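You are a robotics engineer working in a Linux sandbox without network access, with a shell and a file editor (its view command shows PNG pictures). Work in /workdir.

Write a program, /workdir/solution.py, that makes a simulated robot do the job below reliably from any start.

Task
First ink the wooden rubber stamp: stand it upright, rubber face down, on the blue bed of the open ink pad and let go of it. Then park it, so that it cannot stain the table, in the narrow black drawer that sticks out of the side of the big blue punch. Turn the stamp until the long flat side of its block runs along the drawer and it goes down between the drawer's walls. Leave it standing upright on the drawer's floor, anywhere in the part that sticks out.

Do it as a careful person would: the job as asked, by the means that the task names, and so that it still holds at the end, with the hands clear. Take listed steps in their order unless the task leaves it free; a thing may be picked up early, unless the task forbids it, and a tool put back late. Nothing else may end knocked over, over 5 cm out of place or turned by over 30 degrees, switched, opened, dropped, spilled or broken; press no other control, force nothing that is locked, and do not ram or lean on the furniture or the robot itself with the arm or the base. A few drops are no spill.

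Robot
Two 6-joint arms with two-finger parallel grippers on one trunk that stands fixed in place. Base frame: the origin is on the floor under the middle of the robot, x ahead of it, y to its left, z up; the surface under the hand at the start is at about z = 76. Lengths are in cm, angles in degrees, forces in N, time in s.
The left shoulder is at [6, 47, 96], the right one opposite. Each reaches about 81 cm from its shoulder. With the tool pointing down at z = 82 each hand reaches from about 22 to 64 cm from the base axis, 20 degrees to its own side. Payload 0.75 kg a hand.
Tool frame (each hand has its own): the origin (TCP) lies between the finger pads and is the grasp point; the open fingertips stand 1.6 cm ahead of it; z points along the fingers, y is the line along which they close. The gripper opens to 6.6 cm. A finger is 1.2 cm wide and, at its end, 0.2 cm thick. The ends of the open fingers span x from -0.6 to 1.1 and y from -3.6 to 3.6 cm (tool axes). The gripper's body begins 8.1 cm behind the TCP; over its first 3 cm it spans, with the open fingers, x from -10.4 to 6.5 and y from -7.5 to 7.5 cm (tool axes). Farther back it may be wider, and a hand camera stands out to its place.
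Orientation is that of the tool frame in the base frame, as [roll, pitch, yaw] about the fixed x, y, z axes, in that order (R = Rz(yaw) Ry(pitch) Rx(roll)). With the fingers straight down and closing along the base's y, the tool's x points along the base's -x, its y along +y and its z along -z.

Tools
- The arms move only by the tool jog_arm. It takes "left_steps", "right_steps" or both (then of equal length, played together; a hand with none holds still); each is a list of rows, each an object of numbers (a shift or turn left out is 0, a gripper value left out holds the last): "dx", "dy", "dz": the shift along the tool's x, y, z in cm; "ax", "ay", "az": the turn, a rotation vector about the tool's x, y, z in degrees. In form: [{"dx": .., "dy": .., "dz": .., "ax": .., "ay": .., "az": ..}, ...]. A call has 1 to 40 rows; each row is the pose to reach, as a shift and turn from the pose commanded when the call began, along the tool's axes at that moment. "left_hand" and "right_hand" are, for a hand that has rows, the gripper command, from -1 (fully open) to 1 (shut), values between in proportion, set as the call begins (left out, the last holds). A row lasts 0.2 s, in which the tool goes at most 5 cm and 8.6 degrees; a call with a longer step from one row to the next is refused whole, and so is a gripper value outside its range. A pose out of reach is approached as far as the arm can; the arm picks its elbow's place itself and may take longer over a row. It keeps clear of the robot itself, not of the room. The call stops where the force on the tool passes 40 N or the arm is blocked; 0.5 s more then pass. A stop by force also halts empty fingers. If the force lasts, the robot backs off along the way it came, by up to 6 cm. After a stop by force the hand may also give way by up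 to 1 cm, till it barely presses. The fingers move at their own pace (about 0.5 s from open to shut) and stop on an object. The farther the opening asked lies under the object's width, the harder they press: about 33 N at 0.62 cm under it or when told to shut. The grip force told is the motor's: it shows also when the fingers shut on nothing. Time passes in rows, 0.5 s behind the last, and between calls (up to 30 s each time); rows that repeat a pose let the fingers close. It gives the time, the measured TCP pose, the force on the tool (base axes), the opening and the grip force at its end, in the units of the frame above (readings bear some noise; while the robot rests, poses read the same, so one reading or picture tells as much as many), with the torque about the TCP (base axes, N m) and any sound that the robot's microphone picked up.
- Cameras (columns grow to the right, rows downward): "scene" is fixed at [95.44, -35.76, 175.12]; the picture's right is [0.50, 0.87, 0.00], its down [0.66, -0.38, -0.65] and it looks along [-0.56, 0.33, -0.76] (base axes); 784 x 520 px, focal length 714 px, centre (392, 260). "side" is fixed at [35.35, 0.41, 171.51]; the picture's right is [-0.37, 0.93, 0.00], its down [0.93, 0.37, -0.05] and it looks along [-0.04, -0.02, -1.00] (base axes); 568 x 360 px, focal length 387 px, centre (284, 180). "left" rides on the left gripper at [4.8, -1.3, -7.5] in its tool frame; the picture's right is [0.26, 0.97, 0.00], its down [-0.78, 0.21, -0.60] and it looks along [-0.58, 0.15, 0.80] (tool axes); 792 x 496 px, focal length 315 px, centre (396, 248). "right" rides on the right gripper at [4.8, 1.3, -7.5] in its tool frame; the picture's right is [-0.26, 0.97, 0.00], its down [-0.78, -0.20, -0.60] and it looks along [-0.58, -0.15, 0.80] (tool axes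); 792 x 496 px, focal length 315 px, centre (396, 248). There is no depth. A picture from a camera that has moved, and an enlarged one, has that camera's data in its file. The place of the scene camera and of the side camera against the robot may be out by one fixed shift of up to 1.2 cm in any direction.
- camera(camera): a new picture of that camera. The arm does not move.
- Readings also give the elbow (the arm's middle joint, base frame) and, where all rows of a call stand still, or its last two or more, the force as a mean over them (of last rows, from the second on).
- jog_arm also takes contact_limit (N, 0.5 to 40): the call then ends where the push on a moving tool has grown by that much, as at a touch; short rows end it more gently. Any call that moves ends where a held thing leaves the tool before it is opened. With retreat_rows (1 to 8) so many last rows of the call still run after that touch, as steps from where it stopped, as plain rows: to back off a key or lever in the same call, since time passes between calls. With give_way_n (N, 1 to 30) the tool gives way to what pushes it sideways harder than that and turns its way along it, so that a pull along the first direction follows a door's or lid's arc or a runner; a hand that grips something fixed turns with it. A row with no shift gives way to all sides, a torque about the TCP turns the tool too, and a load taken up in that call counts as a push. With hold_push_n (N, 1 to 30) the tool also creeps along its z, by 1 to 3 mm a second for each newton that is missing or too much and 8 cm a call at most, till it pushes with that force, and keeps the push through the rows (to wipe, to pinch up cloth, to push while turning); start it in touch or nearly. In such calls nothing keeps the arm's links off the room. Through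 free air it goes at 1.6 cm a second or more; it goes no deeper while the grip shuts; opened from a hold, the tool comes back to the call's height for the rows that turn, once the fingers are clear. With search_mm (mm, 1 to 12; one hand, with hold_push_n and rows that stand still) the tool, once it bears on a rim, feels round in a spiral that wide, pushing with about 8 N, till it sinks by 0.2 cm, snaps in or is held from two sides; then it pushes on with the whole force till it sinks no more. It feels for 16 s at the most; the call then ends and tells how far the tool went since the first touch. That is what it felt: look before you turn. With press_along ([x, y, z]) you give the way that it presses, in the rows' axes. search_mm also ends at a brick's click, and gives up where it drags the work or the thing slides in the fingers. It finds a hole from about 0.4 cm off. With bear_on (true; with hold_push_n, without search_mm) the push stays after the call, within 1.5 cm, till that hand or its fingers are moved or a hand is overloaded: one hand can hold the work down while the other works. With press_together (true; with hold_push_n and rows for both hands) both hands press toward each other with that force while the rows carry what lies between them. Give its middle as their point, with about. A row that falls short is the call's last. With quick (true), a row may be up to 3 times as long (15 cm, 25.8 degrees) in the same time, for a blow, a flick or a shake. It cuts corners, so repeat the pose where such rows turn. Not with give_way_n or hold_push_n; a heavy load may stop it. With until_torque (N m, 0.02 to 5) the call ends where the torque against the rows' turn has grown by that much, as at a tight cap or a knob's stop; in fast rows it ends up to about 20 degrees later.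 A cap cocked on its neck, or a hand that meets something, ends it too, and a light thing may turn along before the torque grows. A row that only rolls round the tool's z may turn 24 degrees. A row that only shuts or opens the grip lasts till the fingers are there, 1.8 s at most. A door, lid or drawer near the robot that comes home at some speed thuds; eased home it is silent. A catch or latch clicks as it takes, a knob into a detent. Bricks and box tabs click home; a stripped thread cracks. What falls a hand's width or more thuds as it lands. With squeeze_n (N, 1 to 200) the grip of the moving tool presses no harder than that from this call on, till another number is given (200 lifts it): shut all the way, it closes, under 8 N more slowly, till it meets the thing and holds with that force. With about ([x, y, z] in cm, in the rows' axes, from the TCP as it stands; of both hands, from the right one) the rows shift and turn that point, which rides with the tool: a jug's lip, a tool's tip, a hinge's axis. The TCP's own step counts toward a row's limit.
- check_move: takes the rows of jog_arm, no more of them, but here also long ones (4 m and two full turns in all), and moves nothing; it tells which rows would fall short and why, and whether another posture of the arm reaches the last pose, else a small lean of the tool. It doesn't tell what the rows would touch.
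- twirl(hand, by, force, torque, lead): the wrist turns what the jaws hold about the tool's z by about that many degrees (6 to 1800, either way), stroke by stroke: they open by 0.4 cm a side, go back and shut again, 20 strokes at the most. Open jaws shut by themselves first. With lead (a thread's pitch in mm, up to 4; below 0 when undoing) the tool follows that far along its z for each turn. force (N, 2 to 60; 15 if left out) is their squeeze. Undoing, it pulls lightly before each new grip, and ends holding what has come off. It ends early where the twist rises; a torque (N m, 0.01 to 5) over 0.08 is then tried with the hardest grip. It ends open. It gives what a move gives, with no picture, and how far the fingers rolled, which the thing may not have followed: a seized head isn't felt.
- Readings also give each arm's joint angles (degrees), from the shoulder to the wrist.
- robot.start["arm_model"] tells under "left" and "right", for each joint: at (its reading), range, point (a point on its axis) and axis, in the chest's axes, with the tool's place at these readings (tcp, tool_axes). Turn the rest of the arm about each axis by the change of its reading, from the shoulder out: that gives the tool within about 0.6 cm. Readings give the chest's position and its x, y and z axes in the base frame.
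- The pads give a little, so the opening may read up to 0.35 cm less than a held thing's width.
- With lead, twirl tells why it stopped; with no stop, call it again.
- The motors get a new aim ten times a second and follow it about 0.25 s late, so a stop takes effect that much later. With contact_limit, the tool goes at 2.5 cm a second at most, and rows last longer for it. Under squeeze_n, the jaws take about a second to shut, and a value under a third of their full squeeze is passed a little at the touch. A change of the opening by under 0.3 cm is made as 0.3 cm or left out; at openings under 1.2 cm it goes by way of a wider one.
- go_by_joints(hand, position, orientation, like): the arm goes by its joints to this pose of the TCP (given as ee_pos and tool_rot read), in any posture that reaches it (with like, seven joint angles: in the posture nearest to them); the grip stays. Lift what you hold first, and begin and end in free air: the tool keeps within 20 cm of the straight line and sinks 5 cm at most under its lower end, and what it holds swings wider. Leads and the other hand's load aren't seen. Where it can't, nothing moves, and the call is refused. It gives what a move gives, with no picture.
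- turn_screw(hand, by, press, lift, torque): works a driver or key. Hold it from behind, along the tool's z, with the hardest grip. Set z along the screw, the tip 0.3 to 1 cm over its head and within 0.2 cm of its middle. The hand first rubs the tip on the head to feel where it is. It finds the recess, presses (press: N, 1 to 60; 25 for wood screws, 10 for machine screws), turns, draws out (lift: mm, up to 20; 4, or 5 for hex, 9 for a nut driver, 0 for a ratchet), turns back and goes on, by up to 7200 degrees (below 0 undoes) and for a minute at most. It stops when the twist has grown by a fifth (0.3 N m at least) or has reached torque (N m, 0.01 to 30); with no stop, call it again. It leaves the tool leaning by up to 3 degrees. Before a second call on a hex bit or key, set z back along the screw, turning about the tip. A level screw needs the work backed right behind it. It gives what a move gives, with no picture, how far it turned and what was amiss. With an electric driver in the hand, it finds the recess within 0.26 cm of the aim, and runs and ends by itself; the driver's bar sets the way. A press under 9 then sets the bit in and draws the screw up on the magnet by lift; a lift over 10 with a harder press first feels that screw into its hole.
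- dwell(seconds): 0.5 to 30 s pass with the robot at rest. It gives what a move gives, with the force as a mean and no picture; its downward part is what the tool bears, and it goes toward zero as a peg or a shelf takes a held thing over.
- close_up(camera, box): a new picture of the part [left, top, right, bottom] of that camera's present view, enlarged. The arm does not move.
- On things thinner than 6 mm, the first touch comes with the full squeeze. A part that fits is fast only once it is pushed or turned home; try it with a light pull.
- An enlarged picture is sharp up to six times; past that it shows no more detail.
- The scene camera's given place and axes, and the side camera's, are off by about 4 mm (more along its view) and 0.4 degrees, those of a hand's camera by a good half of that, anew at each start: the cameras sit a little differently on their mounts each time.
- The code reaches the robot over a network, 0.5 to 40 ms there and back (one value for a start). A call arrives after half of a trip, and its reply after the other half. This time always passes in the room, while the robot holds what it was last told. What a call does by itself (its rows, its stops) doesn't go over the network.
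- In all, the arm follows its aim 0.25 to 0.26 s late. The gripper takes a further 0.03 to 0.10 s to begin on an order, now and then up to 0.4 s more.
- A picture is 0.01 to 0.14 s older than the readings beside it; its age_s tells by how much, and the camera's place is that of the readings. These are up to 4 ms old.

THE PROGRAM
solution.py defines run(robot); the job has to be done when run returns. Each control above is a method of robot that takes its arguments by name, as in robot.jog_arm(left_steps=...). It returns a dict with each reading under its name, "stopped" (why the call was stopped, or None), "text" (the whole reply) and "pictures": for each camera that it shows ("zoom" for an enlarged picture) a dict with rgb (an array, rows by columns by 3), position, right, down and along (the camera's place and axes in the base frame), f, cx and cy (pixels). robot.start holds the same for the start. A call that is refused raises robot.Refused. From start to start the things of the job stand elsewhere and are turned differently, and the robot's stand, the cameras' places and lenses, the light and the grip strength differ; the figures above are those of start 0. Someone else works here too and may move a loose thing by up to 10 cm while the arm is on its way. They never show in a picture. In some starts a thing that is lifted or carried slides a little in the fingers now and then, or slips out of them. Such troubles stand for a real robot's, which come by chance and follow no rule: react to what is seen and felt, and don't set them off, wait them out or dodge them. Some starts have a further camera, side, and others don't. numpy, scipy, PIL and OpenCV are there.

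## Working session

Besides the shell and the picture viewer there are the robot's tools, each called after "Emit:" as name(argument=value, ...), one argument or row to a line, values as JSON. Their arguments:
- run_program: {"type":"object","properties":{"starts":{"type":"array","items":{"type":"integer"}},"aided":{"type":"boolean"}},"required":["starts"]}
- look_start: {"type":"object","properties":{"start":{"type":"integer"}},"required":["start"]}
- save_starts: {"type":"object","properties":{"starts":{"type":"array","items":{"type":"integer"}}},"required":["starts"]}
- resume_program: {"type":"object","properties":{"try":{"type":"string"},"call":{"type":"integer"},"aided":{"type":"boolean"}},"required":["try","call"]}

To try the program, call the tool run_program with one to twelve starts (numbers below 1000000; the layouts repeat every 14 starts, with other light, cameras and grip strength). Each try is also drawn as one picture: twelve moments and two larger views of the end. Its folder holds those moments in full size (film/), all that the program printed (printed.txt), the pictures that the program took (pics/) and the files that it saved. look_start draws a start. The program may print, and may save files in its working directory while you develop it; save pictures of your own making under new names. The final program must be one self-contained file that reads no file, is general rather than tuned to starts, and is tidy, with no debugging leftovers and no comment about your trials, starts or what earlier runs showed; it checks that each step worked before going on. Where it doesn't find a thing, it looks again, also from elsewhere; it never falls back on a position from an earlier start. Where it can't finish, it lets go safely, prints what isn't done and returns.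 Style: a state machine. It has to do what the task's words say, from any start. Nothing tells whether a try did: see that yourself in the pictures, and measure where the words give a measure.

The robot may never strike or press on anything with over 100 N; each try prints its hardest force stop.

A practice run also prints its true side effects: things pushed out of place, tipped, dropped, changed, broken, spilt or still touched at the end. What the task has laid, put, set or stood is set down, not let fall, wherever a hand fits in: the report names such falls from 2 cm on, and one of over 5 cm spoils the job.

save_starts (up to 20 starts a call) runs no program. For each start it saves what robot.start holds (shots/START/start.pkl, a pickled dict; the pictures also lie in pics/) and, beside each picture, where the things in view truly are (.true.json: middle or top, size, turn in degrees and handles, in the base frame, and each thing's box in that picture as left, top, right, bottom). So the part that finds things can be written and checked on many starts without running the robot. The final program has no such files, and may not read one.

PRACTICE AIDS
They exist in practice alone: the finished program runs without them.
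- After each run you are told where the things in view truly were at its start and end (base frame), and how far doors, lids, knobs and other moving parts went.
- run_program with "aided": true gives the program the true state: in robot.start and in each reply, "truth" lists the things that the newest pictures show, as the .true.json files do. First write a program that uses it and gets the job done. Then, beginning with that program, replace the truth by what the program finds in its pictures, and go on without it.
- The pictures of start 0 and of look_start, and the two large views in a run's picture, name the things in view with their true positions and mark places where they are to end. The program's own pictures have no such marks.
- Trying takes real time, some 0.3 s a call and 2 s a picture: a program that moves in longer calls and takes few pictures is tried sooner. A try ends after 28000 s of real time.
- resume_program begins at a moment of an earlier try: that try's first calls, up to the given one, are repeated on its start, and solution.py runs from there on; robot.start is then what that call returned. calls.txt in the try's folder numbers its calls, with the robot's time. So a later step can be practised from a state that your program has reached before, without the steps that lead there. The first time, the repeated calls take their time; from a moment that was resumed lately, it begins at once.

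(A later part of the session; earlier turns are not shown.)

```bash
cd /workdir/dev; ls; ls parts; wc -l parts/*; cat build.sh; ls /workdir/runs | tail -30
```

```text
build.sh
common.py
fitshape.py
jl.py
lagview.py
lib.py
old
ov.py
parts
probe_base.py
proto_solution.py
sl.sh
t_chads.py
t_dr2.py
t_dr3.py
t_drawer.py
t_find.py
t_fingers.py
t_plan.py
tri.py
v1.py
v2.py
v3.py
10_geometry.py
20_shapes.py
30_edges.py
35_outlines.py
40_robot.py
50_plan.py
55_places.py
60_job.py
90_log.py
  148 parts/10_geometry.py
  111 parts/20_shapes.py
  171 parts/30_edges.py
  144 parts/35_outlines.py
  197 parts/40_robot.py
  133 parts/50_plan.py
   78 parts/55_places.py
  273 parts/60_job.py
   58 parts/90_log.py
 1313 total
cd /workdir/dev/parts
if [ "$1" = final ]; then cat [0-8]*.py > /workdir/solution.py; else cat [0-8]*.py 90_log.py $@ > /workdir/solution.py; fi
python3 -c "import ast;ast.parse(open('/workdir/solution.py').read())"; date
003_start12
003_start2
003_start3
003_start4
003_start6
003_start8
008_start1
009_start1
010_start0
010_start2
010_start3
010_start4
010_start5
010_start6
011_start10
011_start11
011_start12
011_start13
011_start14
011_start7
011_start8
011_start9
012_start14
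012_start15
012_start16
012_start17
012_start18
012_start19
012_start8
012_start9
```

```bash
cd /workdir/dev; cat parts/10_geometry.py parts/20_shapes.py parts/30_edges.py
```

```text
from collections import namedtuple

import cv2
import numpy as np
from scipy import ndimage
from scipy.spatial.transform import Rotation

# ---------------------------------------------------------------------------
# Geometry. Lengths are in cm, angles in degrees, poses are 4 x 4 matrices.
# ---------------------------------------------------------------------------

TABLE = 76.0
UP = np.array([0.0, 0.0, 1.0])


def norm(v):
    return np.linalg.norm(v, axis=-1)


def unit(v):
    return v / np.maximum(norm(v), 1e-9)[..., None]


def wrap(angle, period=360.0):
    return (angle + period / 2) % period - period / 2


def turn(vector):
    return Rotation.from_rotvec(vector, degrees=True).as_matrix()


def turn_vector(matrix):
    return Rotation.from_matrix(matrix).as_rotvec(degrees=True)


def frame(place, axes=np.eye(3)):
    pose = np.eye(4)
    pose[:3, :3], pose[:3, 3] = axes, place
    return pose


def level(place, yaw):
    return frame(place, turn(yaw * UP))


def bearing(vector):
    return np.degrees(np.arctan2(vector[..., 1], vector[..., 0]))


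def yaw_of(pose):
    return bearing(pose[:3, 0])


def tilt_of(pose):
    return np.degrees(np.arccos(np.clip(pose[2, 2], -1, 1)))


def laid_flat(pose, height):
    return level(np.r_[pose[:2, 3], height], yaw_of(pose))


def inverse(pose):
    return frame(-pose[:3, :3].T @ pose[:3, 3], pose[:3, :3].T)


def carry(pose, points):
    """Points given in the pose's own axes, in the axes that the pose is given in."""
    return np.asarray(points, float) @ pose[:3, :3].T + pose[:3, 3]


def shifted(pose, shift):
    return frame(pose[:3, 3] + shift, pose[:3, :3])


def turned(pose, matrix):
    return frame(pose[:3, 3], matrix @ pose[:3, :3])


def nudged(pose, step):
    """The pose shifted by step[:3] and turned on the spot by step[3:]."""
    return frame(pose[:3, 3] + step[:3], turn(step[3:]) @ pose[:3, :3])


def step_between(start, end):
    return np.r_[end[:3, 3] - start[:3, 3], turn_vector(end[:3, :3] @ start[:3, :3].T)]


def within_reach(points):
    return (points[..., 0] > 12) & (points[..., 0] < 85) & (np.abs(points[..., 1]) < 90)


class View:
    """A picture together with its camera.

    hidden marks what the hand and its load cover; slack is how far the camera may be out in its
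    height and in its two tilts.
    """

    def __init__(self, picture):
        self.rgb = np.asarray(picture["rgb"], np.float32)
        self.size = np.array(self.rgb.shape[1::-1])
        self.eye = np.array(picture["position"], float)
        self.axes = np.array([picture[key] for key in ("right", "down", "along")], float)
        self.f = picture["f"]
        self.centre = np.array([picture["cx"], picture["cy"]]) - 0.5
        self.smooth = cv2.GaussianBlur(self.rgb, (0, 0), 0.9)
        self.hue, self.sat, self.val = cv2.split(cv2.cvtColor(self.smooth, cv2.COLOR_RGB2HSV))
        self.light = np.log(self.smooth.mean(axis=2) + 10)
        self.blueness = np.log((self.smooth[..., 2] + 6) / (self.smooth[..., 0] + 6))
        self.hidden = np.zeros(self.val.shape, bool)
        self.slack = np.zeros(3)

    def turn_about(self, point, matrix):
        self.eye = point + matrix @ (self.eye - point)
        self.axes = self.axes @ matrix.T

    def depth(self, points):
        return (points - self.eye) @ self.axes[2]

    def scale(self, point):
        """Pixels per cm at a point."""
        return self.f / max(self.depth(point), 5.0)

    def project(self, points):
        local = (points - self.eye) @ self.axes.T
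        return self.centre + self.f * local[..., :2] / np.maximum(local[..., 2:], 1e-3)

    def holds(self, pixels, border=2):
        return np.all((pixels >= border) & (pixels <= self.size - 1 - border), axis=-1)

    def shows(self, pixels):
        """Which pixels lie in the picture with nothing of the robot's in front."""
        spots = np.clip(np.rint(pixels), 0, self.size - 1).astype(int)
        return self.holds(pixels, 4) & ~self.hidden[spots[..., 1], spots[..., 0]]

    def rays(self, pixels):
        flat = (np.asarray(pixels, float) - self.centre) / self.f
        return unit(flat @ self.axes[:2] + self.axes[2])

    def on_level(self, pixels, height):
        rays = self.rays(pixels)
        return self.eye + rays * (height - self.eye[2]) / np.minimum(rays[..., 2:], -1e-3)


def sample(image, pixels):
    return ndimage.map_coordinates(image, [pixels[..., 1], pixels[..., 0]], order=1, mode="nearest")


# ---------------------------------------------------------------------------
# Shapes of the things, each in its own axes.
# ---------------------------------------------------------------------------

# Stamp: origin in the middle of the rubber face, x along the block, z up the handle.
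KNOB = np.array([0.0, 0.0, 6.2])
KNOB_RADIUS = 1.6
WAIST = np.array([0.0, 0.0, 3.3])
BLOCK = (np.array([0.0, 0.0, 1.03]), np.array([3.1, 1.5, 0.73]), 0.32)  # middle, half size, rounding
HANDLE_HEIGHTS = np.linspace(2.0, KNOB[2], 15)
HANDLE_RADII = np.interp(HANDLE_HEIGHTS, [2.0, 3.5, 4.0, 6.0, 6.2], [0.89, 0.72, 0.82, 1.57, KNOB_RADIUS])

# Ink pad: origin in the middle of the top of the bed, x along its long side.
BED_HEIGHT = 1.4
BED = (np.array([0.0, 0.0, -0.2]), np.array([5.0, 3.1, 0.2]), 0.2)

# Punch: origin on the table where the drawer leaves the housing, x out along the drawer.
CHAD_HEIGHT = 1.2
TRAY = np.array([6.0, 0.0, 3.0])  # middle of the part that sticks out
DRAWER_BOXES = np.array([
    [[-3.0, -3.35, 1.0], [11.6, 3.35, 1.2]],     # floor
    [[-3.0, -3.35, 1.0], [11.6, -3.15, 4.0]],    # side walls
    [[-3.0, 3.15, 1.0], [11.6, 3.35, 4.0]],
    [[11.4, -3.35, 1.0], [11.6, 3.35, 4.0]],     # end wall
    [[12.2, -3.75, 1.0], [12.55, 3.75, 4.6]],    # front plate
    [[12.5, -0.9, 1.9], [14.4, 0.9, 3.7]]])      # pull
PUNCH_BOXES = np.array([
    [[-36.0, -20.2, 0.4], [-0.2, -3.8, 4.6]],    # paper table
    [[-36.0, -3.8, 4.2], [0.0, 3.8, 4.8]],       # bridge over the drawer
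    [[-36.0, 3.8, 0.4], [-0.2, 11.8, 4.6]],      # back of the base
    [[-36.0, 1.2, 4.8], [-0.2, 11.5, 11.0]],     # head
    [[-36.0, -0.6, 5.5], [-0.6, 1.2, 10.3]],     # bar in front of the head
    [[-0.2, 4.1, 6.8], [1.6, 7.5, 10.2]],        # hub of the lever
    [[0.0, 5.0, 8.5], [1.6, 6.6, 32.0]],         # arm of the lever
    [[-36.0, 4.5, 30.7], [1.0, 7.1, 33.3]]])     # handle of the lever
ALL_BOXES = np.concatenate([DRAWER_BOXES, PUNCH_BOXES])


def grid(xs, ys, zs):
    return np.array([[x, y, z] for x in xs for y in ys for z in zs], float)


def box_edges(low, high):
    corners = grid(*zip(low, high))
    return [(corners[i], corners[i | bit]) for i in range(8) for bit in (1, 2, 4) if not i & bit]


def cut_up(edges, length):
    """Short pieces of the edges, as an array of pairs of points."""
    pieces = []
    for start, end in np.array(edges, float):
        points = np.linspace(start, end, int(round(norm(end - start) / length)) + 1)
        pieces += zip(points[:-1], points[1:])
    return np.array(pieces)


DRAWER_EDGES = cut_up(
    [((0, side * y, z), (11.4, side * y, z)) for side in (-1, 1)
     for y, z in ((3.35, 4.0), (3.15, 4.0), (3.15, 1.2), (3.35, 1.0))]
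    + [((x, -3.15, z), (x, 3.15, z)) for x, z in ((11.6, 4.0), (11.4, 1.2), (0, 4.8), (0, 4.2))]
    + box_edges(*DRAWER_BOXES[4])
    + [((-0.2, a, z), (-0.2, b, z)) for a, b in ((-14, -4.2), (4.2, 11)) for z in (0.4, 4.6)]
    + [((-8, y, z), (-0.8, y, z)) for y, z in ((-3.8, 4.8), (-0.6, 10.3))], 1.2)


def ray_hits(origin, rays, boxes):
    """How far each ray goes before it enters each box (inf for a miss)."""
    rays = np.where(np.abs(rays) < 1e-9, 1e-9, rays)
    times = (boxes - origin) / rays[:, None, None, :]
    enter, leave = times.min(axis=2).max(axis=-1), times.max(axis=2).min(axis=-1)
    return np.where((enter < leave) & (enter > 0), enter, np.inf)


def rays_past_box(origin, rays, box):
    """By how much each ray misses a rounded box (negative where it passes through)."""
    middle, half, rounding = box
    first = unit(np.cross(rays, [0.31, 0.52, 0.13]))[:, None]
    second = np.cross(rays[:, None], first)
    angles = np.linspace(0, np.pi, 8, endpoint=False)[:, None]
    across = np.concatenate([unit(np.cross(rays[:, None], np.eye(3))),
                             first * np.cos(angles) + second * np.sin(angles)], axis=1)
    return (np.abs(across @ (middle - origin)) - np.abs(across) @ (half - rounding)).max(axis=1) - rounding


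def rays_past_stamp(origin, rays):
    to_axis = HANDLE_HEIGHTS[:, None] * UP - origin
    handle = np.sqrt(np.maximum(norm(to_axis) ** 2 - (rays @ to_axis.T) ** 2, 0)) - HANDLE_RADII
    return np.minimum(handle.min(axis=1), rays_past_box(origin, rays, BLOCK))


def rays_past_bed(origin, rays):
    return rays_past_box(origin, rays, BED)


# gaps: by how much rays miss it; pivot: what it turns about in a fit; filling: points all over it.
Shape = namedtuple("Shape", "gaps pivot filling")
STAMP_SHAPE = Shape(rays_past_stamp, KNOB, np.vstack([
    grid(np.linspace(-2.6, 2.6, 7), (-1, 0, 1), (1.2, 1.6)), grid([0], [0], HANDLE_HEIGHTS),
    KNOB + grid(*[(-0.7, 0, 0.7)] * 3)]))
BED_SHAPE = Shape(rays_past_bed, np.zeros(3), grid(np.linspace(-4.6, 4.6, 16), np.linspace(-2.7, 2.7, 10), [0]))
FACE = grid((-3.1, 3.1), (-1.5, 1.5), [0])


def lowest_of(stamp):
    return min(carry(stamp, FACE)[:, 2].min(), carry(stamp, KNOB)[2] - KNOB_RADIUS)


def is_upright(stamp):
    return tilt_of(stamp) < 10


# ---------------------------------------------------------------------------
# Seeing dark things (the drawer, the fingers) by their straight edges.
# ---------------------------------------------------------------------------

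class EdgeMatch:
    """How well pieces of edge fit a picture at a pose and at small steps from it.

    sides is 1 or -1 where the picture must turn blue on that side of a piece, else 0.
    """

    def __init__(self, view, pose, pieces, sides, reach):
        ends = view.project(carry(pose, pieces))
        along = ends[:, 1] - ends[:, 0]
        across = unit(along) @ np.array([[0.0, 1.0], [-1.0, 0.0]])
        self.reach = int(reach)
        offsets = np.arange(-self.reach - 2, self.reach + 3)
        spots = ends[:, None, 0] + np.linspace(0.1, 0.9, 5)[:, None] * along[:, None]
        spots = spots[:, :, None] + offsets[:, None] * across[:, None, None]
        light, blue = (sample(image, spots) for image in (view.light, view.blueness))
        light = np.abs(np.median(light[..., 3:-1] - light[..., 1:-3], axis=1))
        blue = np.maximum(np.median(blue[..., 4:] - blue[..., :-4], axis=1) * sides[:, None], 0)
        raw = light / 0.06 + blue / 0.12
        peaks = raw >= ndimage.maximum_filter1d(raw, 3)
        strength = light ** 2 / (light ** 2 + 0.06 ** 2) + 1.5 * blue ** 2 / (blue ** 2 + 0.15 ** 2)
        self.seen = view.shows(spots[:, 2, 2:-2])
        self.peaks = strength * peaks * self.seen
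        self.most = 1 + 1.5 * np.abs(sides)
        middles = pieces.mean(axis=1)
        here = view.project(carry(pose, middles))
        self.slopes = np.stack([((view.project(carry(nudged(pose, 0.01 * step), middles)) - here)
                                 * across).sum(axis=1) / 0.01 for step in np.eye(6)], axis=1)

    def table(self, blur):
        """The fit of each piece at each offset, forgiving misses of about blur pixels."""
        span = np.arange(-int(3 * blur), int(3 * blur) + 1)
        best = ndimage.grey_dilation(np.log(self.peaks + 1e-6), structure=-(span[None] / blur) ** 2 / 2)
        return np.where(self.seen, np.exp(best), 0.3 * self.most[:, None])

    def columns(self, steps):
        return np.clip(np.rint(steps @ self.slopes.T).astype(int) + self.reach, 0, 2 * self.reach)

    def best_step(self, spread, taken, sigma, blurs):
        """Search among steps of about this spread; taken + step is expected within sigma."""
        random = np.random.default_rng(0)
        steps = np.zeros((1, 6))
        for blur in blurs:
            tries = random.normal(size=(3000, 6)) * spread * blur / blurs[0]
            tries *= random.choice([1.0, 0.4] if len(steps) == 1 else [0.5, 0.2, 0.08], (len(tries), 1))
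            steps = np.vstack([steps, steps[random.integers(len(steps), size=len(tries))] + tries])
            scores = self.table(blur)[np.arange(len(self.most)), self.columns(steps)].sum(axis=1)
            scores -= (((taken + steps) / np.maximum(sigma, 1e-3)) ** 2).sum(axis=1) / 2
            steps = steps[np.argsort(-scores)[:20]]
        return steps[0]

    def rating(self, blur):
        """The share of the visible edges that the picture bears out, and how many are visible."""
        seen = self.seen[:, self.reach]
        return self.table(blur)[seen, self.reach].sum() / max(self.most[seen].sum(), 1), int(seen.sum())


def match_drawer(view, pose, reach):
    """The EdgeMatch of the drawer, reach in cm. It turns about the middle of the tray."""
    boxes = ALL_BOXES - TRAY
    pieces = DRAWER_EDGES - TRAY
    eye = carry(inverse(pose), view.eye)
    sight = pieces.mean(axis=1) - eye
    ends = view.project(carry(pose, pieces))
    keep = ((ray_hits(eye, unit(sight), boxes).min(axis=1) > norm(sight) - 0.1)
            & (view.depth(carry(pose, pieces)).min(axis=1) > 3) & (norm(ends[:, 1] - ends[:, 0]) > 2))
    pieces, sight = pieces[keep], sight[keep]
    aside = 0.12 * unit(np.cross(sight, pieces[:, 1] - pieces[:, 0]))
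    dark = []
    for sign in (-1, 1):
        hits = ray_hits(eye, unit(sight + sign * aside), boxes)
        dark.append(np.isfinite(hits.min(axis=1)) & (hits.argmin(axis=1) < len(DRAWER_BOXES)))
    scale = view.scale(pose[:3, 3])
    return EdgeMatch(view, pose, pieces, 1.0 * dark[0] - dark[1], reach * scale + 6)


def fit_drawer(view, guess, sigma, rounds=(1.0, 0.3, 0.1)):
    """The punch's pose near the guess, the share of its edges that fit, and their number."""
    first = pose = guess @ frame(TRAY)
    scale = view.scale(pose[:3, 3])
    fine = max(1.2, 0.06 * scale)
    for share in rounds:
        spread = share * np.asarray(sigma)
        match = match_drawer(view, pose, 3 * spread[0] + 0.2 * spread[5])
        blurs = np.geomspace(max(0.3 * spread[0] * scale, 1.3 * fine), fine, 4)
        pose = nudged(pose, match.best_step(spread, step_between(first, pose), sigma, blurs))
    return (pose @ frame(-TRAY), *match_drawer(view, pose, 0.3).rating(fine))


def chad_heaps(view):
    """Places where small white flecks lie on something dark and grey, the likeliest first."""
    scale = view.scale(view.on_level(view.size / 2, TABLE))
    size = 2 * int(0.9 * scale) + 1
    disc = cv2.getStructuringElement(cv2.MORPH_ELLIPSE, (size, size))
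    ground = cv2.morphologyEx(view.light, cv2.MORPH_OPEN, disc)
    width = max(0.5, 0.15 * scale)
    xx, xy, yy = (ndimage.gaussian_filter(view.light, width, order=order) * (width ** 2 + 0.8)
                  for order in ((0, 2), (1, 1), (2, 0)))
    roundness = -(xx + yy) / 2 - np.hypot((xx - yy) / 2, xy)
    blue = cv2.blur(view.blueness, (2 * size, 2 * size))
    flecks = ((roundness > 0.03) & (roundness == cv2.dilate(roundness, np.ones((3, 3))))
              & (view.light - ground > 0.35) & (ground < np.log(110)) & (view.sat < 0.33)
              & (blue < 0.4) & (blue > -0.2))
    rows, columns = np.nonzero(flecks)
    points = view.on_level(np.c_[columns, rows], TABLE + CHAD_HEIGHT)
    weights = np.minimum(roundness[flecks], 0.1) * within_reach(points)
    heaps = []
    while len(heaps) < 4 and weights.any():
        near = norm(points[:, None] - points) < 3.5
        members = near[np.argmax(near @ weights)]
        heaps.append(np.average(points[members], axis=0, weights=weights[members]))
        weights = weights * (norm(points - heaps[-1]) > 7)
    return heaps


def drawer_around(view, heap):
    """The best fit of the drawer around a heap of chads, whichever way it points."""
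    sigma = np.r_[1.6, 1.6, view.slack / 2, 6]
    spot = np.r_[heap[:2], TABLE]
    rough = [fit_drawer(view, level(spot, yaw) @ frame([-TRAY[0], 0, 0]), sigma, rounds=(1.0,))
             for yaw in range(0, 360, 15)]
    rough.sort(key=lambda fit: -fit[1] * min(fit[2], 70))
    return max((fit_drawer(view, fit[0], sigma, rounds=(0.5, 0.2, 0.1)) for fit in rough[:4]),
               key=lambda fit: fit[1] * min(fit[2], 70))


def find_punch(view, least):
    """The pose of the punch, wherever its drawer is, or None."""
    for heap in chad_heaps(view):
        pose, rating, count = drawer_around(view, heap)
        if rating > least and count > 50:
            return pose
    return None


def finger_edges(opening):
    """The outline of both fingertips as the hand's camera sees it, in tool axes."""
    near, far = np.array([0.88, 0.08, 1.6]), np.array([-0.13, 0.04, 1.6])
    outline = np.array([[0.93, 2.7, -0.7], near, far, [-1.06, 0.17, -1.6]]) + [0, opening / 2, 0]
    one = cut_up(list(zip(outline[:-1], outline[1:])), 0.3)
    return np.concatenate([one, one[:, ::-1] * [1, -1, 1]])


def camera_offset(view, tool, opening):
    """Where the fingers appear against where they are (tool axes), and how well they fit."""
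    pieces = finger_edges(opening)
    sides = np.full(len(pieces), 1.0)
    sigma = np.array([0.3, 0.3, 0.3, 0, 0, 0])
    pose = tool
    for share in (1.0, 0.3):
        match = EdgeMatch(view, pose, pieces, sides, 40 * share + 4)
        blurs = np.geomspace(4 * share + 1, 1.2, 3)
        pose = nudged(pose, match.best_step(share * sigma, step_between(tool, pose), sigma, blurs))
    return (inverse(tool) @ pose)[:3, 3], EdgeMatch(view, pose, pieces, sides, 8).rating(1.5)[0]


def finger_mask(view, tool, opening):
    """The pixels of a hand's picture that its fingers may cover."""
    section = np.array([[0.95, -0.05, 1.7], [-0.2, -0.05, 1.7], [1.0, 0.3, 1.7], [1.05, 3.7, -1.6],
                        [2.1, 0.0, -3.0], [2.3, 2.5, -3.0], [-3.4, 0.0, -5.5], [1.0, 0.0, -5.5],
                        [1.0, 6.0, -3.4], [1.0, 6.0, -6.5], [-3.4, 6.0, -6.5]]) + [0, opening / 2, 0]
    mask = np.zeros(view.val.shape, np.uint8)
    for side in (-1, 1):
        pixels = np.clip(view.project(carry(tool, section * [1, side, 1])), -3000, 3000)
        cv2.fillConvexPoly(mask, cv2.convexHull(pixels.astype(np.int32)), 1)
    return cv2.dilate(mask, np.ones((5, 5))) > 0
```

```bash
cd /workdir/dev; cat parts/35_outlines.py parts/40_robot.py
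```

```text
# ---------------------------------------------------------------------------
# Seeing coloured things (the stamp, the pad's bed) by their outlines.
# ---------------------------------------------------------------------------

# mask: the pixels of a colour; contrast: an image that falls off at their rim.
Colour = namedtuple("Colour", "mask contrast")


def without_specks(mask):
    return cv2.morphologyEx(mask.astype(np.uint8), cv2.MORPH_OPEN, np.ones((3, 3))) > 0


def wood(view):
    mask = (view.hue > 16) & (view.hue < 44) & (view.sat > 0.26) & (view.val > 28)
    return Colour(without_specks(mask), view.smooth[..., 0] - view.smooth[..., 2])


def ink(view):
    mask = (view.hue > 215.5) & (view.hue < 238) & (view.sat > 0.4) & (view.val > 55)
    return Colour(without_specks(mask), view.smooth[..., 2] - view.smooth[..., 1])


class Outline:
    """The rays that graze a patch of colour."""

    def __init__(self, view, colour, patch):
        self.view, self.mask = view, colour.mask
        self.middle = np.argwhere(patch).mean(axis=0)[::-1]
        contours = cv2.findContours(patch.astype(np.uint8), cv2.RETR_EXTERNAL, cv2.CHAIN_APPROX_NONE)[0]
        pixels = np.concatenate(contours)[:, 0].astype(float)
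        pixels = pixels[view.shows(pixels)]
        pixels = pixels[::1 + len(pixels) // 160]
        slope = np.gradient(cv2.GaussianBlur(patch.astype(np.float32), (0, 0), 2))
        outward = -unit(np.c_[sample(slope[1], pixels), sample(slope[0], pixels)])
        offsets = np.arange(-3, 4.1, 0.5)
        profile = sample(colour.contrast, pixels[:, None] + offsets[:, None] * outward[:, None])
        drop = np.maximum(profile[:, :-2] - profile[:, 2:], 0) ** 4 + 1e-9
        self.rays = view.rays(pixels + outward * (drop @ offsets[1:-1] / drop.sum(axis=1))[:, None])


def outlines(view, colour, height, areas):
    """Outlines of the patches whose area in square cm, taken at that height, lies within areas."""
    _, labels, stats, middles = cv2.connectedComponentsWithStats(colour.mask.astype(np.uint8))
    found = []
    for label in 1 + np.argsort(-stats[1:, cv2.CC_STAT_AREA])[:12]:
        pixels = stats[label, cv2.CC_STAT_AREA]
        place = view.on_level(middles[label], height)
        if pixels > 60 and within_reach(place) and areas[0] < pixels / view.scale(place) ** 2 < areas[1]:
            found.append(Outline(view, colour, labels == label))
    return [outline for outline in found if len(outline.rays) >= 20][:3]


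def pixels_near(view, shape, pose, margin):
    """The pixels within margin of a shape at that pose."""
    coarse = view.size // 4
    pixels = np.stack(np.meshgrid(*(4 * np.arange(count) + 1.5 for count in coarse)), axis=-1)
    rays = view.rays(pixels.reshape(-1, 2))
    gaps = shape.gaps(carry(inverse(pose), view.eye), rays @ pose[:3, :3])
    return cv2.resize(gaps.reshape(coarse[::-1]), tuple(view.size.tolist())) < margin


class Fit:
    """The pose near a guess at which a shape fills an outline.

    sigma is how far the pose may lie from the guess (shift, then turn), doubt the same for the
    result. shown is the part of the shape that is in view. rating is 1 where the shape explains
    the whole outline and has the right colour all over.
    """

    def __init__(self, outline, shape, guess, sigma):
        view, rays = outline.view, outline.rays
        sigma = np.maximum(np.asarray(sigma, float), 1e-3)
        pose = guess = guess @ frame(shape.pivot)
        distance = norm(pose[:3, 3] - view.eye)
        fine = 0.03 + 0.6 / view.scale(pose[:3, 3])

        def gaps(at):
            eye = carry(inverse(at), view.eye)
            return shape.gaps(eye + shape.pivot, rays @ at[:3, :3]) * distance / norm(eye)

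        for width in np.r_[np.geomspace(1.0, fine, 9), [fine] * 4]:
            gap = gaps(pose)
            slopes = np.zeros((len(gap), 6))
            for axis in np.flatnonzero(sigma > 1e-3):
                slopes[:, axis] = (gaps(nudged(pose, 0.01 * np.eye(6)[axis])) - gap) / 0.01
            # A ray inside the shape may graze something in front of it, so it counts less.
            weights = (1 + (gap / width) ** 2) ** np.where(gap > 0, -0.5, -1.5)
            weights *= 30 / max(len(gap), 60) / min(width, 0.25) ** 2
            normal = slopes.T @ (slopes * weights[:, None]) + np.diag(sigma ** -2)
            pull = slopes.T @ (gap * weights) + step_between(guess, pose) / sigma ** 2
            step = -np.linalg.solve(normal, pull)
            pose = nudged(pose, step / max(1, norm(step[:3]) / 1.5, norm(step[3:]) / 15))
        gap = gaps(pose)
        self.pose = pose @ frame(-shape.pivot)
        self.doubt = np.sqrt(np.diag(np.linalg.inv(normal)))
        filling = view.project(carry(self.pose, shape.filling))
        columns, rows = np.rint(filling[view.shows(filling)]).astype(int).T
        self.shown = len(rows) / len(filling)
        self.share = np.mean(np.abs(gap) < 2 * fine) - np.mean(gap > 4 * fine)
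        self.cover = outline.mask[rows, columns].sum() / max(len(rows), 1)
        self.rating = self.share * self.cover


def best_of(fits, least):
    return max((fit for fit in fits if fit.rating > least), key=lambda fit: fit.rating, default=None)


def follow(view, colour, shape, guess, sigma, least=0.4):
    """The Fit of a thing that should be near the guess, or None."""
    near = pixels_near(view, shape, guess, 1 + 2 * max(sigma[:3]))
    _, labels, stats, _ = cv2.connectedComponentsWithStats((colour.mask & near).astype(np.uint8))
    patch = (labels > 0) & (stats[labels, cv2.CC_STAT_AREA] > 0.7 * view.scale(guess[:3, 3]) ** 2)
    if not patch.any():
        return None
    outline = Outline(view, colour, patch)
    return best_of([Fit(outline, shape, guess, sigma)] if len(outline.rays) >= 20 else [], least)


def find_bed(view, least):
    """The Fit of the pad's bed, wherever it is, or None."""
    height = TABLE + BED_HEIGHT
    sigma = np.r_[5, 5, view.slack, 60]
    fits = [Fit(outline, BED_SHAPE, level(view.on_level(outline.middle, height), yaw), sigma)
            for outline in outlines(view, ink(view), height, (8, 120)) for yaw in range(0, 180, 45)]
    return best_of([fit for fit in fits if fit.shown > 0.55], least)


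def find_stamp(view, least, support=TABLE):
    """The Fit of the stamp, standing or lying on a surface of about that height, or None."""
    found = outlines(view, wood(view), support + WAIST[2], (4, 110))

    def fits(tipping, height, yaws, slack):
        return [Fit(outline, STAMP_SHAPE, level(view.on_level(outline.middle, support + height), yaw)
                    @ frame(np.zeros(3), turn(tipping)) @ frame(-WAIST), np.r_[5, 5, slack, 60])
                for outline in found for yaw in yaws]

    standing = best_of(fits([0, 0, 0], WAIST[2], range(0, 180, 45), view.slack), least)
    to_beat = standing.rating + 0.2 if standing else max(least, 0.5)
    if to_beat > 0.9:
        return standing
    yaws, slack = range(0, 360, 45), view.slack + [0, 8, 8]
    return best_of(fits([89, 0, 0], 1.55, yaws, slack) + fits([0, 108, 0], 2.5, yaws, slack), to_beat) or standing


# ---------------------------------------------------------------------------
# The robot: readings, pictures and moves.
# ---------------------------------------------------------------------------

class Trouble(Exception):
    """A step did not work out; the job goes on from a fresh look."""


class Rig:
    """The robot with its newest readings."""

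    def __init__(self, robot):
        self.robot = robot
        self.readings = dict(robot.start)
        self.fixed_cameras = [name for name in ("scene", "side") if name in robot.start["pictures"]]
        self.arms = [Arm(self, name) for name in ("left", "right")]

    def call(self, control, **arguments):
        reply = getattr(self.robot, control)(**arguments)
        self.readings.update(reply)
        return reply

    def look(self, camera):
        return View(self.call("camera", camera=camera)["pictures"][camera])

    def look_closer(self, camera, box):
        reply = self.call("close_up", camera=camera, box=[int(edge) for edge in box])
        return View(reply["pictures"]["zoom"])


class Arm:
    """One arm.

    Its soft joints trail the command, so the command is tracked beside the reading. The hand is
    truly turned a few degrees from what is read; skew holds that turn as last seen in a picture.
    """

    ROW_KEYS = ("dx", "dy", "dz", "ax", "ay", "az")
    LEAD_RISING, LEAD_SINKING = 1.35, -0.35  # degrees by which the command leads the sticky shoulder

    def __init__(self, rig, name):
        self.rig, self.name = rig, name
        model = rig.readings["arm_model"][name]
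        shoulder, elbow, wrist = (np.array(model["point"][joint]) for joint in (1, 3, 5))
        self.shoulder = shoulder + rig.readings["chest position"]
        self.upper, self.fore = norm(elbow - shoulder), norm(wrist - elbow)
        self.hand = norm(model["tcp"] - wrist)
        self.skew = np.eye(3)
        self.sent, self.lead = self.read_pose(), 0.0
        self.mount, self.mount_rating = np.zeros(3), 0.0

    def reading(self, key):
        return self.rig.readings[f"{self.name}_{key}"]

    def read_pose(self):
        return frame(self.reading("ee_pos"),
                     Rotation.from_euler("xyz", self.reading("tool_rot"), degrees=True).as_matrix())

    @property
    def pose(self):
        return turned(self.read_pose(), self.skew)

    @property
    def command(self):
        return turned(self.sent, self.skew)

    @property
    def opening(self):
        return self.reading("opening")

    def look(self):
        """The hand's picture, with its camera put where the fingers in it show it to be."""
        view, tool = self.rig.look(self.name), self.pose
        view.turn_about(tool[:3, 3], self.skew)
        if self.opening > 6:
            offset, rating = camera_offset(view, tool, self.opening)
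            if rating > max(self.mount_rating, 0.25):
                self.mount, self.mount_rating = offset, rating
        view.eye -= tool[:3, :3] @ self.mount
        view.hidden = finger_mask(view, tool, self.opening)
        view.slack = np.array([2.0, 4.0, 4.0])
        return view

    def level_by(self, view, seen):
        """Correct skew and view so that a thing seen in it stands level; returns its level pose."""
        correction = turn(yaw_of(seen) * UP) @ seen[:3, :3].T
        if norm(turn_vector(correction @ self.skew)) > 9:
            return seen
        self.skew = correction @ self.skew
        tip = self.pose[:3, 3]
        view.turn_about(tip, correction)
        return frame(tip, correction) @ frame(-tip) @ seen

    def led(self, pose, lead):
        """The pose with the whole arm raised about its shoulder."""
        axis = unit(np.cross(self.joints(pose)[0] - self.shoulder, UP))
        return frame(self.shoulder, turn(lead * axis)) @ frame(-self.shoulder) @ pose

    def elevation(self, pose):
        wrist, elbow = (joint - self.shoulder for joint in self.joints(pose))
        return np.degrees(np.arctan2(elbow[2], elbow[:2] @ unit(wrist[:2])))

    def play(self, poses, **options):
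        """Command these poses, one a row, with a row more wherever the shoulder turns back."""
        aims = [(self.sent, self.lead)]
        for pose in poses:
            pose, (last, lead) = turned(pose, self.skew.T), aims[-1]
            rise = self.elevation(pose) - self.elevation(last)
            if abs(rise) > 0.05 and rise * lead <= 0:
                lead = self.LEAD_RISING if rise > 0 else self.LEAD_SINKING
                aims.append((last, lead))
            aims.append((pose, lead))
        for first in range(1, len(aims), 40):
            batch, origin = aims[first:first + 40], inverse(self.led(self.sent, self.lead))
            steps = [step_between(np.eye(4), origin @ self.led(*aim)).round(4) for aim in batch]
            rows = [dict(zip(self.ROW_KEYS, step.tolist())) for step in steps]
            stopped = self.rig.call("jog_arm", **{f"{self.name}_steps": rows}, **options)["stopped"]
            self.sent, self.lead = batch[-1]
            lag = step_between(self.pose, self.command)
            if stopped or norm(lag[:3]) > 6 or norm(lag[3:]) > 12:
                self.sent, self.lead = self.read_pose(), 0.0
                raise Trouble(stopped or f"the {self.name} arm fell short")

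    def move(self, *targets, pace=2.0):
        """Go through the targets in straight lines, at pace cm a row."""
        poses, last = [], self.command
        for target in targets:
            step = step_between(last, target)
            count = 1 + int(max(norm(step[:3]) / pace, norm(step[3:]) / min(4 * pace, 7)))
            poses += [nudged(last, step * share) for share in np.linspace(0, 1, count + 1)[1:]]
            last = target
        self.play(poses)

    def move_by(self, step, pace=1.0):
        self.move(nudged(self.command, step), pace=pace)

    def settle(self, target, within, height_within):
        """Correct the command until the reading is at the target."""
        for _ in range(6):
            miss = step_between(self.pose, target)
            if norm(miss[:2]) < within and abs(miss[2]) < height_within and norm(miss[3:]) < 1.5 + 3 * within:
                return
            miss[2] *= abs(miss[2]) > height_within
            self.move_by(miss)

    def sink(self, landing):
        """Step down toward the landing pose until something bears the hand.

        Joints that change direction stand still for a while, so a stall well above the landing
        has to last longer before it counts as a touch.
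        """
        stride, stalled = 0.35, 0.0
        while True:
            miss = step_between(self.pose, landing)
            height = -miss[2]
            if stalled > (0.6 if height < 1.0 or self.reading("force")[2] > 16 else 3.5):
                return
            if height < -2.5:
                raise Trouble("nothing was felt under the stamp")
            step = 0.5 * np.clip(miss, -0.8, 0.8) * (height > 1.0)
            step[2] = -stride
            self.move_by(step)
            sunk = landing[2, 3] + height - self.pose[2, 3]
            stalled = 0.0 if sunk > 0.6 * stride else stalled + stride - sunk

    def open(self):
        self.play([self.command] * 4, **{f"{self.name}_hand": -1})

    def shut(self):
        self.play([self.command] * 4, **{f"{self.name}_hand": 1})

    def joints(self, poses):
        """Wrist and elbow for an array of tool poses."""
        wrist = poses[..., :3, 3] - self.hand * poses[..., :3, 2]
        span = np.minimum(norm(wrist - self.shoulder), self.upper + self.fore - 0.01)[..., None]
        toward = unit(wrist - self.shoulder)
        along = (span ** 2 + self.upper ** 2 - self.fore ** 2) / (2 * span)
        rise = np.sqrt(np.maximum(self.upper ** 2 - along ** 2, 0)) * unit(UP - toward * toward[..., 2:])
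        return wrist, self.shoulder + along * toward + rise

    def strain(self, poses):
        """0 for a pose that is easy to reach, 1 at the limit of a joint or near a singular posture."""
        wrist, elbow = self.joints(poses)
        out = wrist - self.shoulder
        forearm, pointing = unit(wrist - elbow), poses[..., :3, 2]
        elbow_axis, wrist_axis = unit(np.cross(UP, out)), unit(np.cross(forearm, pointing))

        def angle(a, b):
            return np.degrees(np.arccos(np.clip((a * b).sum(axis=-1), -1, 1)))

        full = self.upper + self.fore
        measures = [(norm(out), full - 10, full - 3.4), (norm(out), 20, 14), (norm(out[..., :2]), 15, 7),
                    (angle(forearm, pointing), 35, 12), (angle(forearm, pointing), 100, 122),
                    (angle(elbow_axis, wrist_axis), 50, 120), (angle(wrist_axis, poses[..., :3, 1]), 110, 165)]
        return np.max([np.maximum((value - easy) / (limit - easy), 0) for value, easy, limit in measures], axis=0)
```

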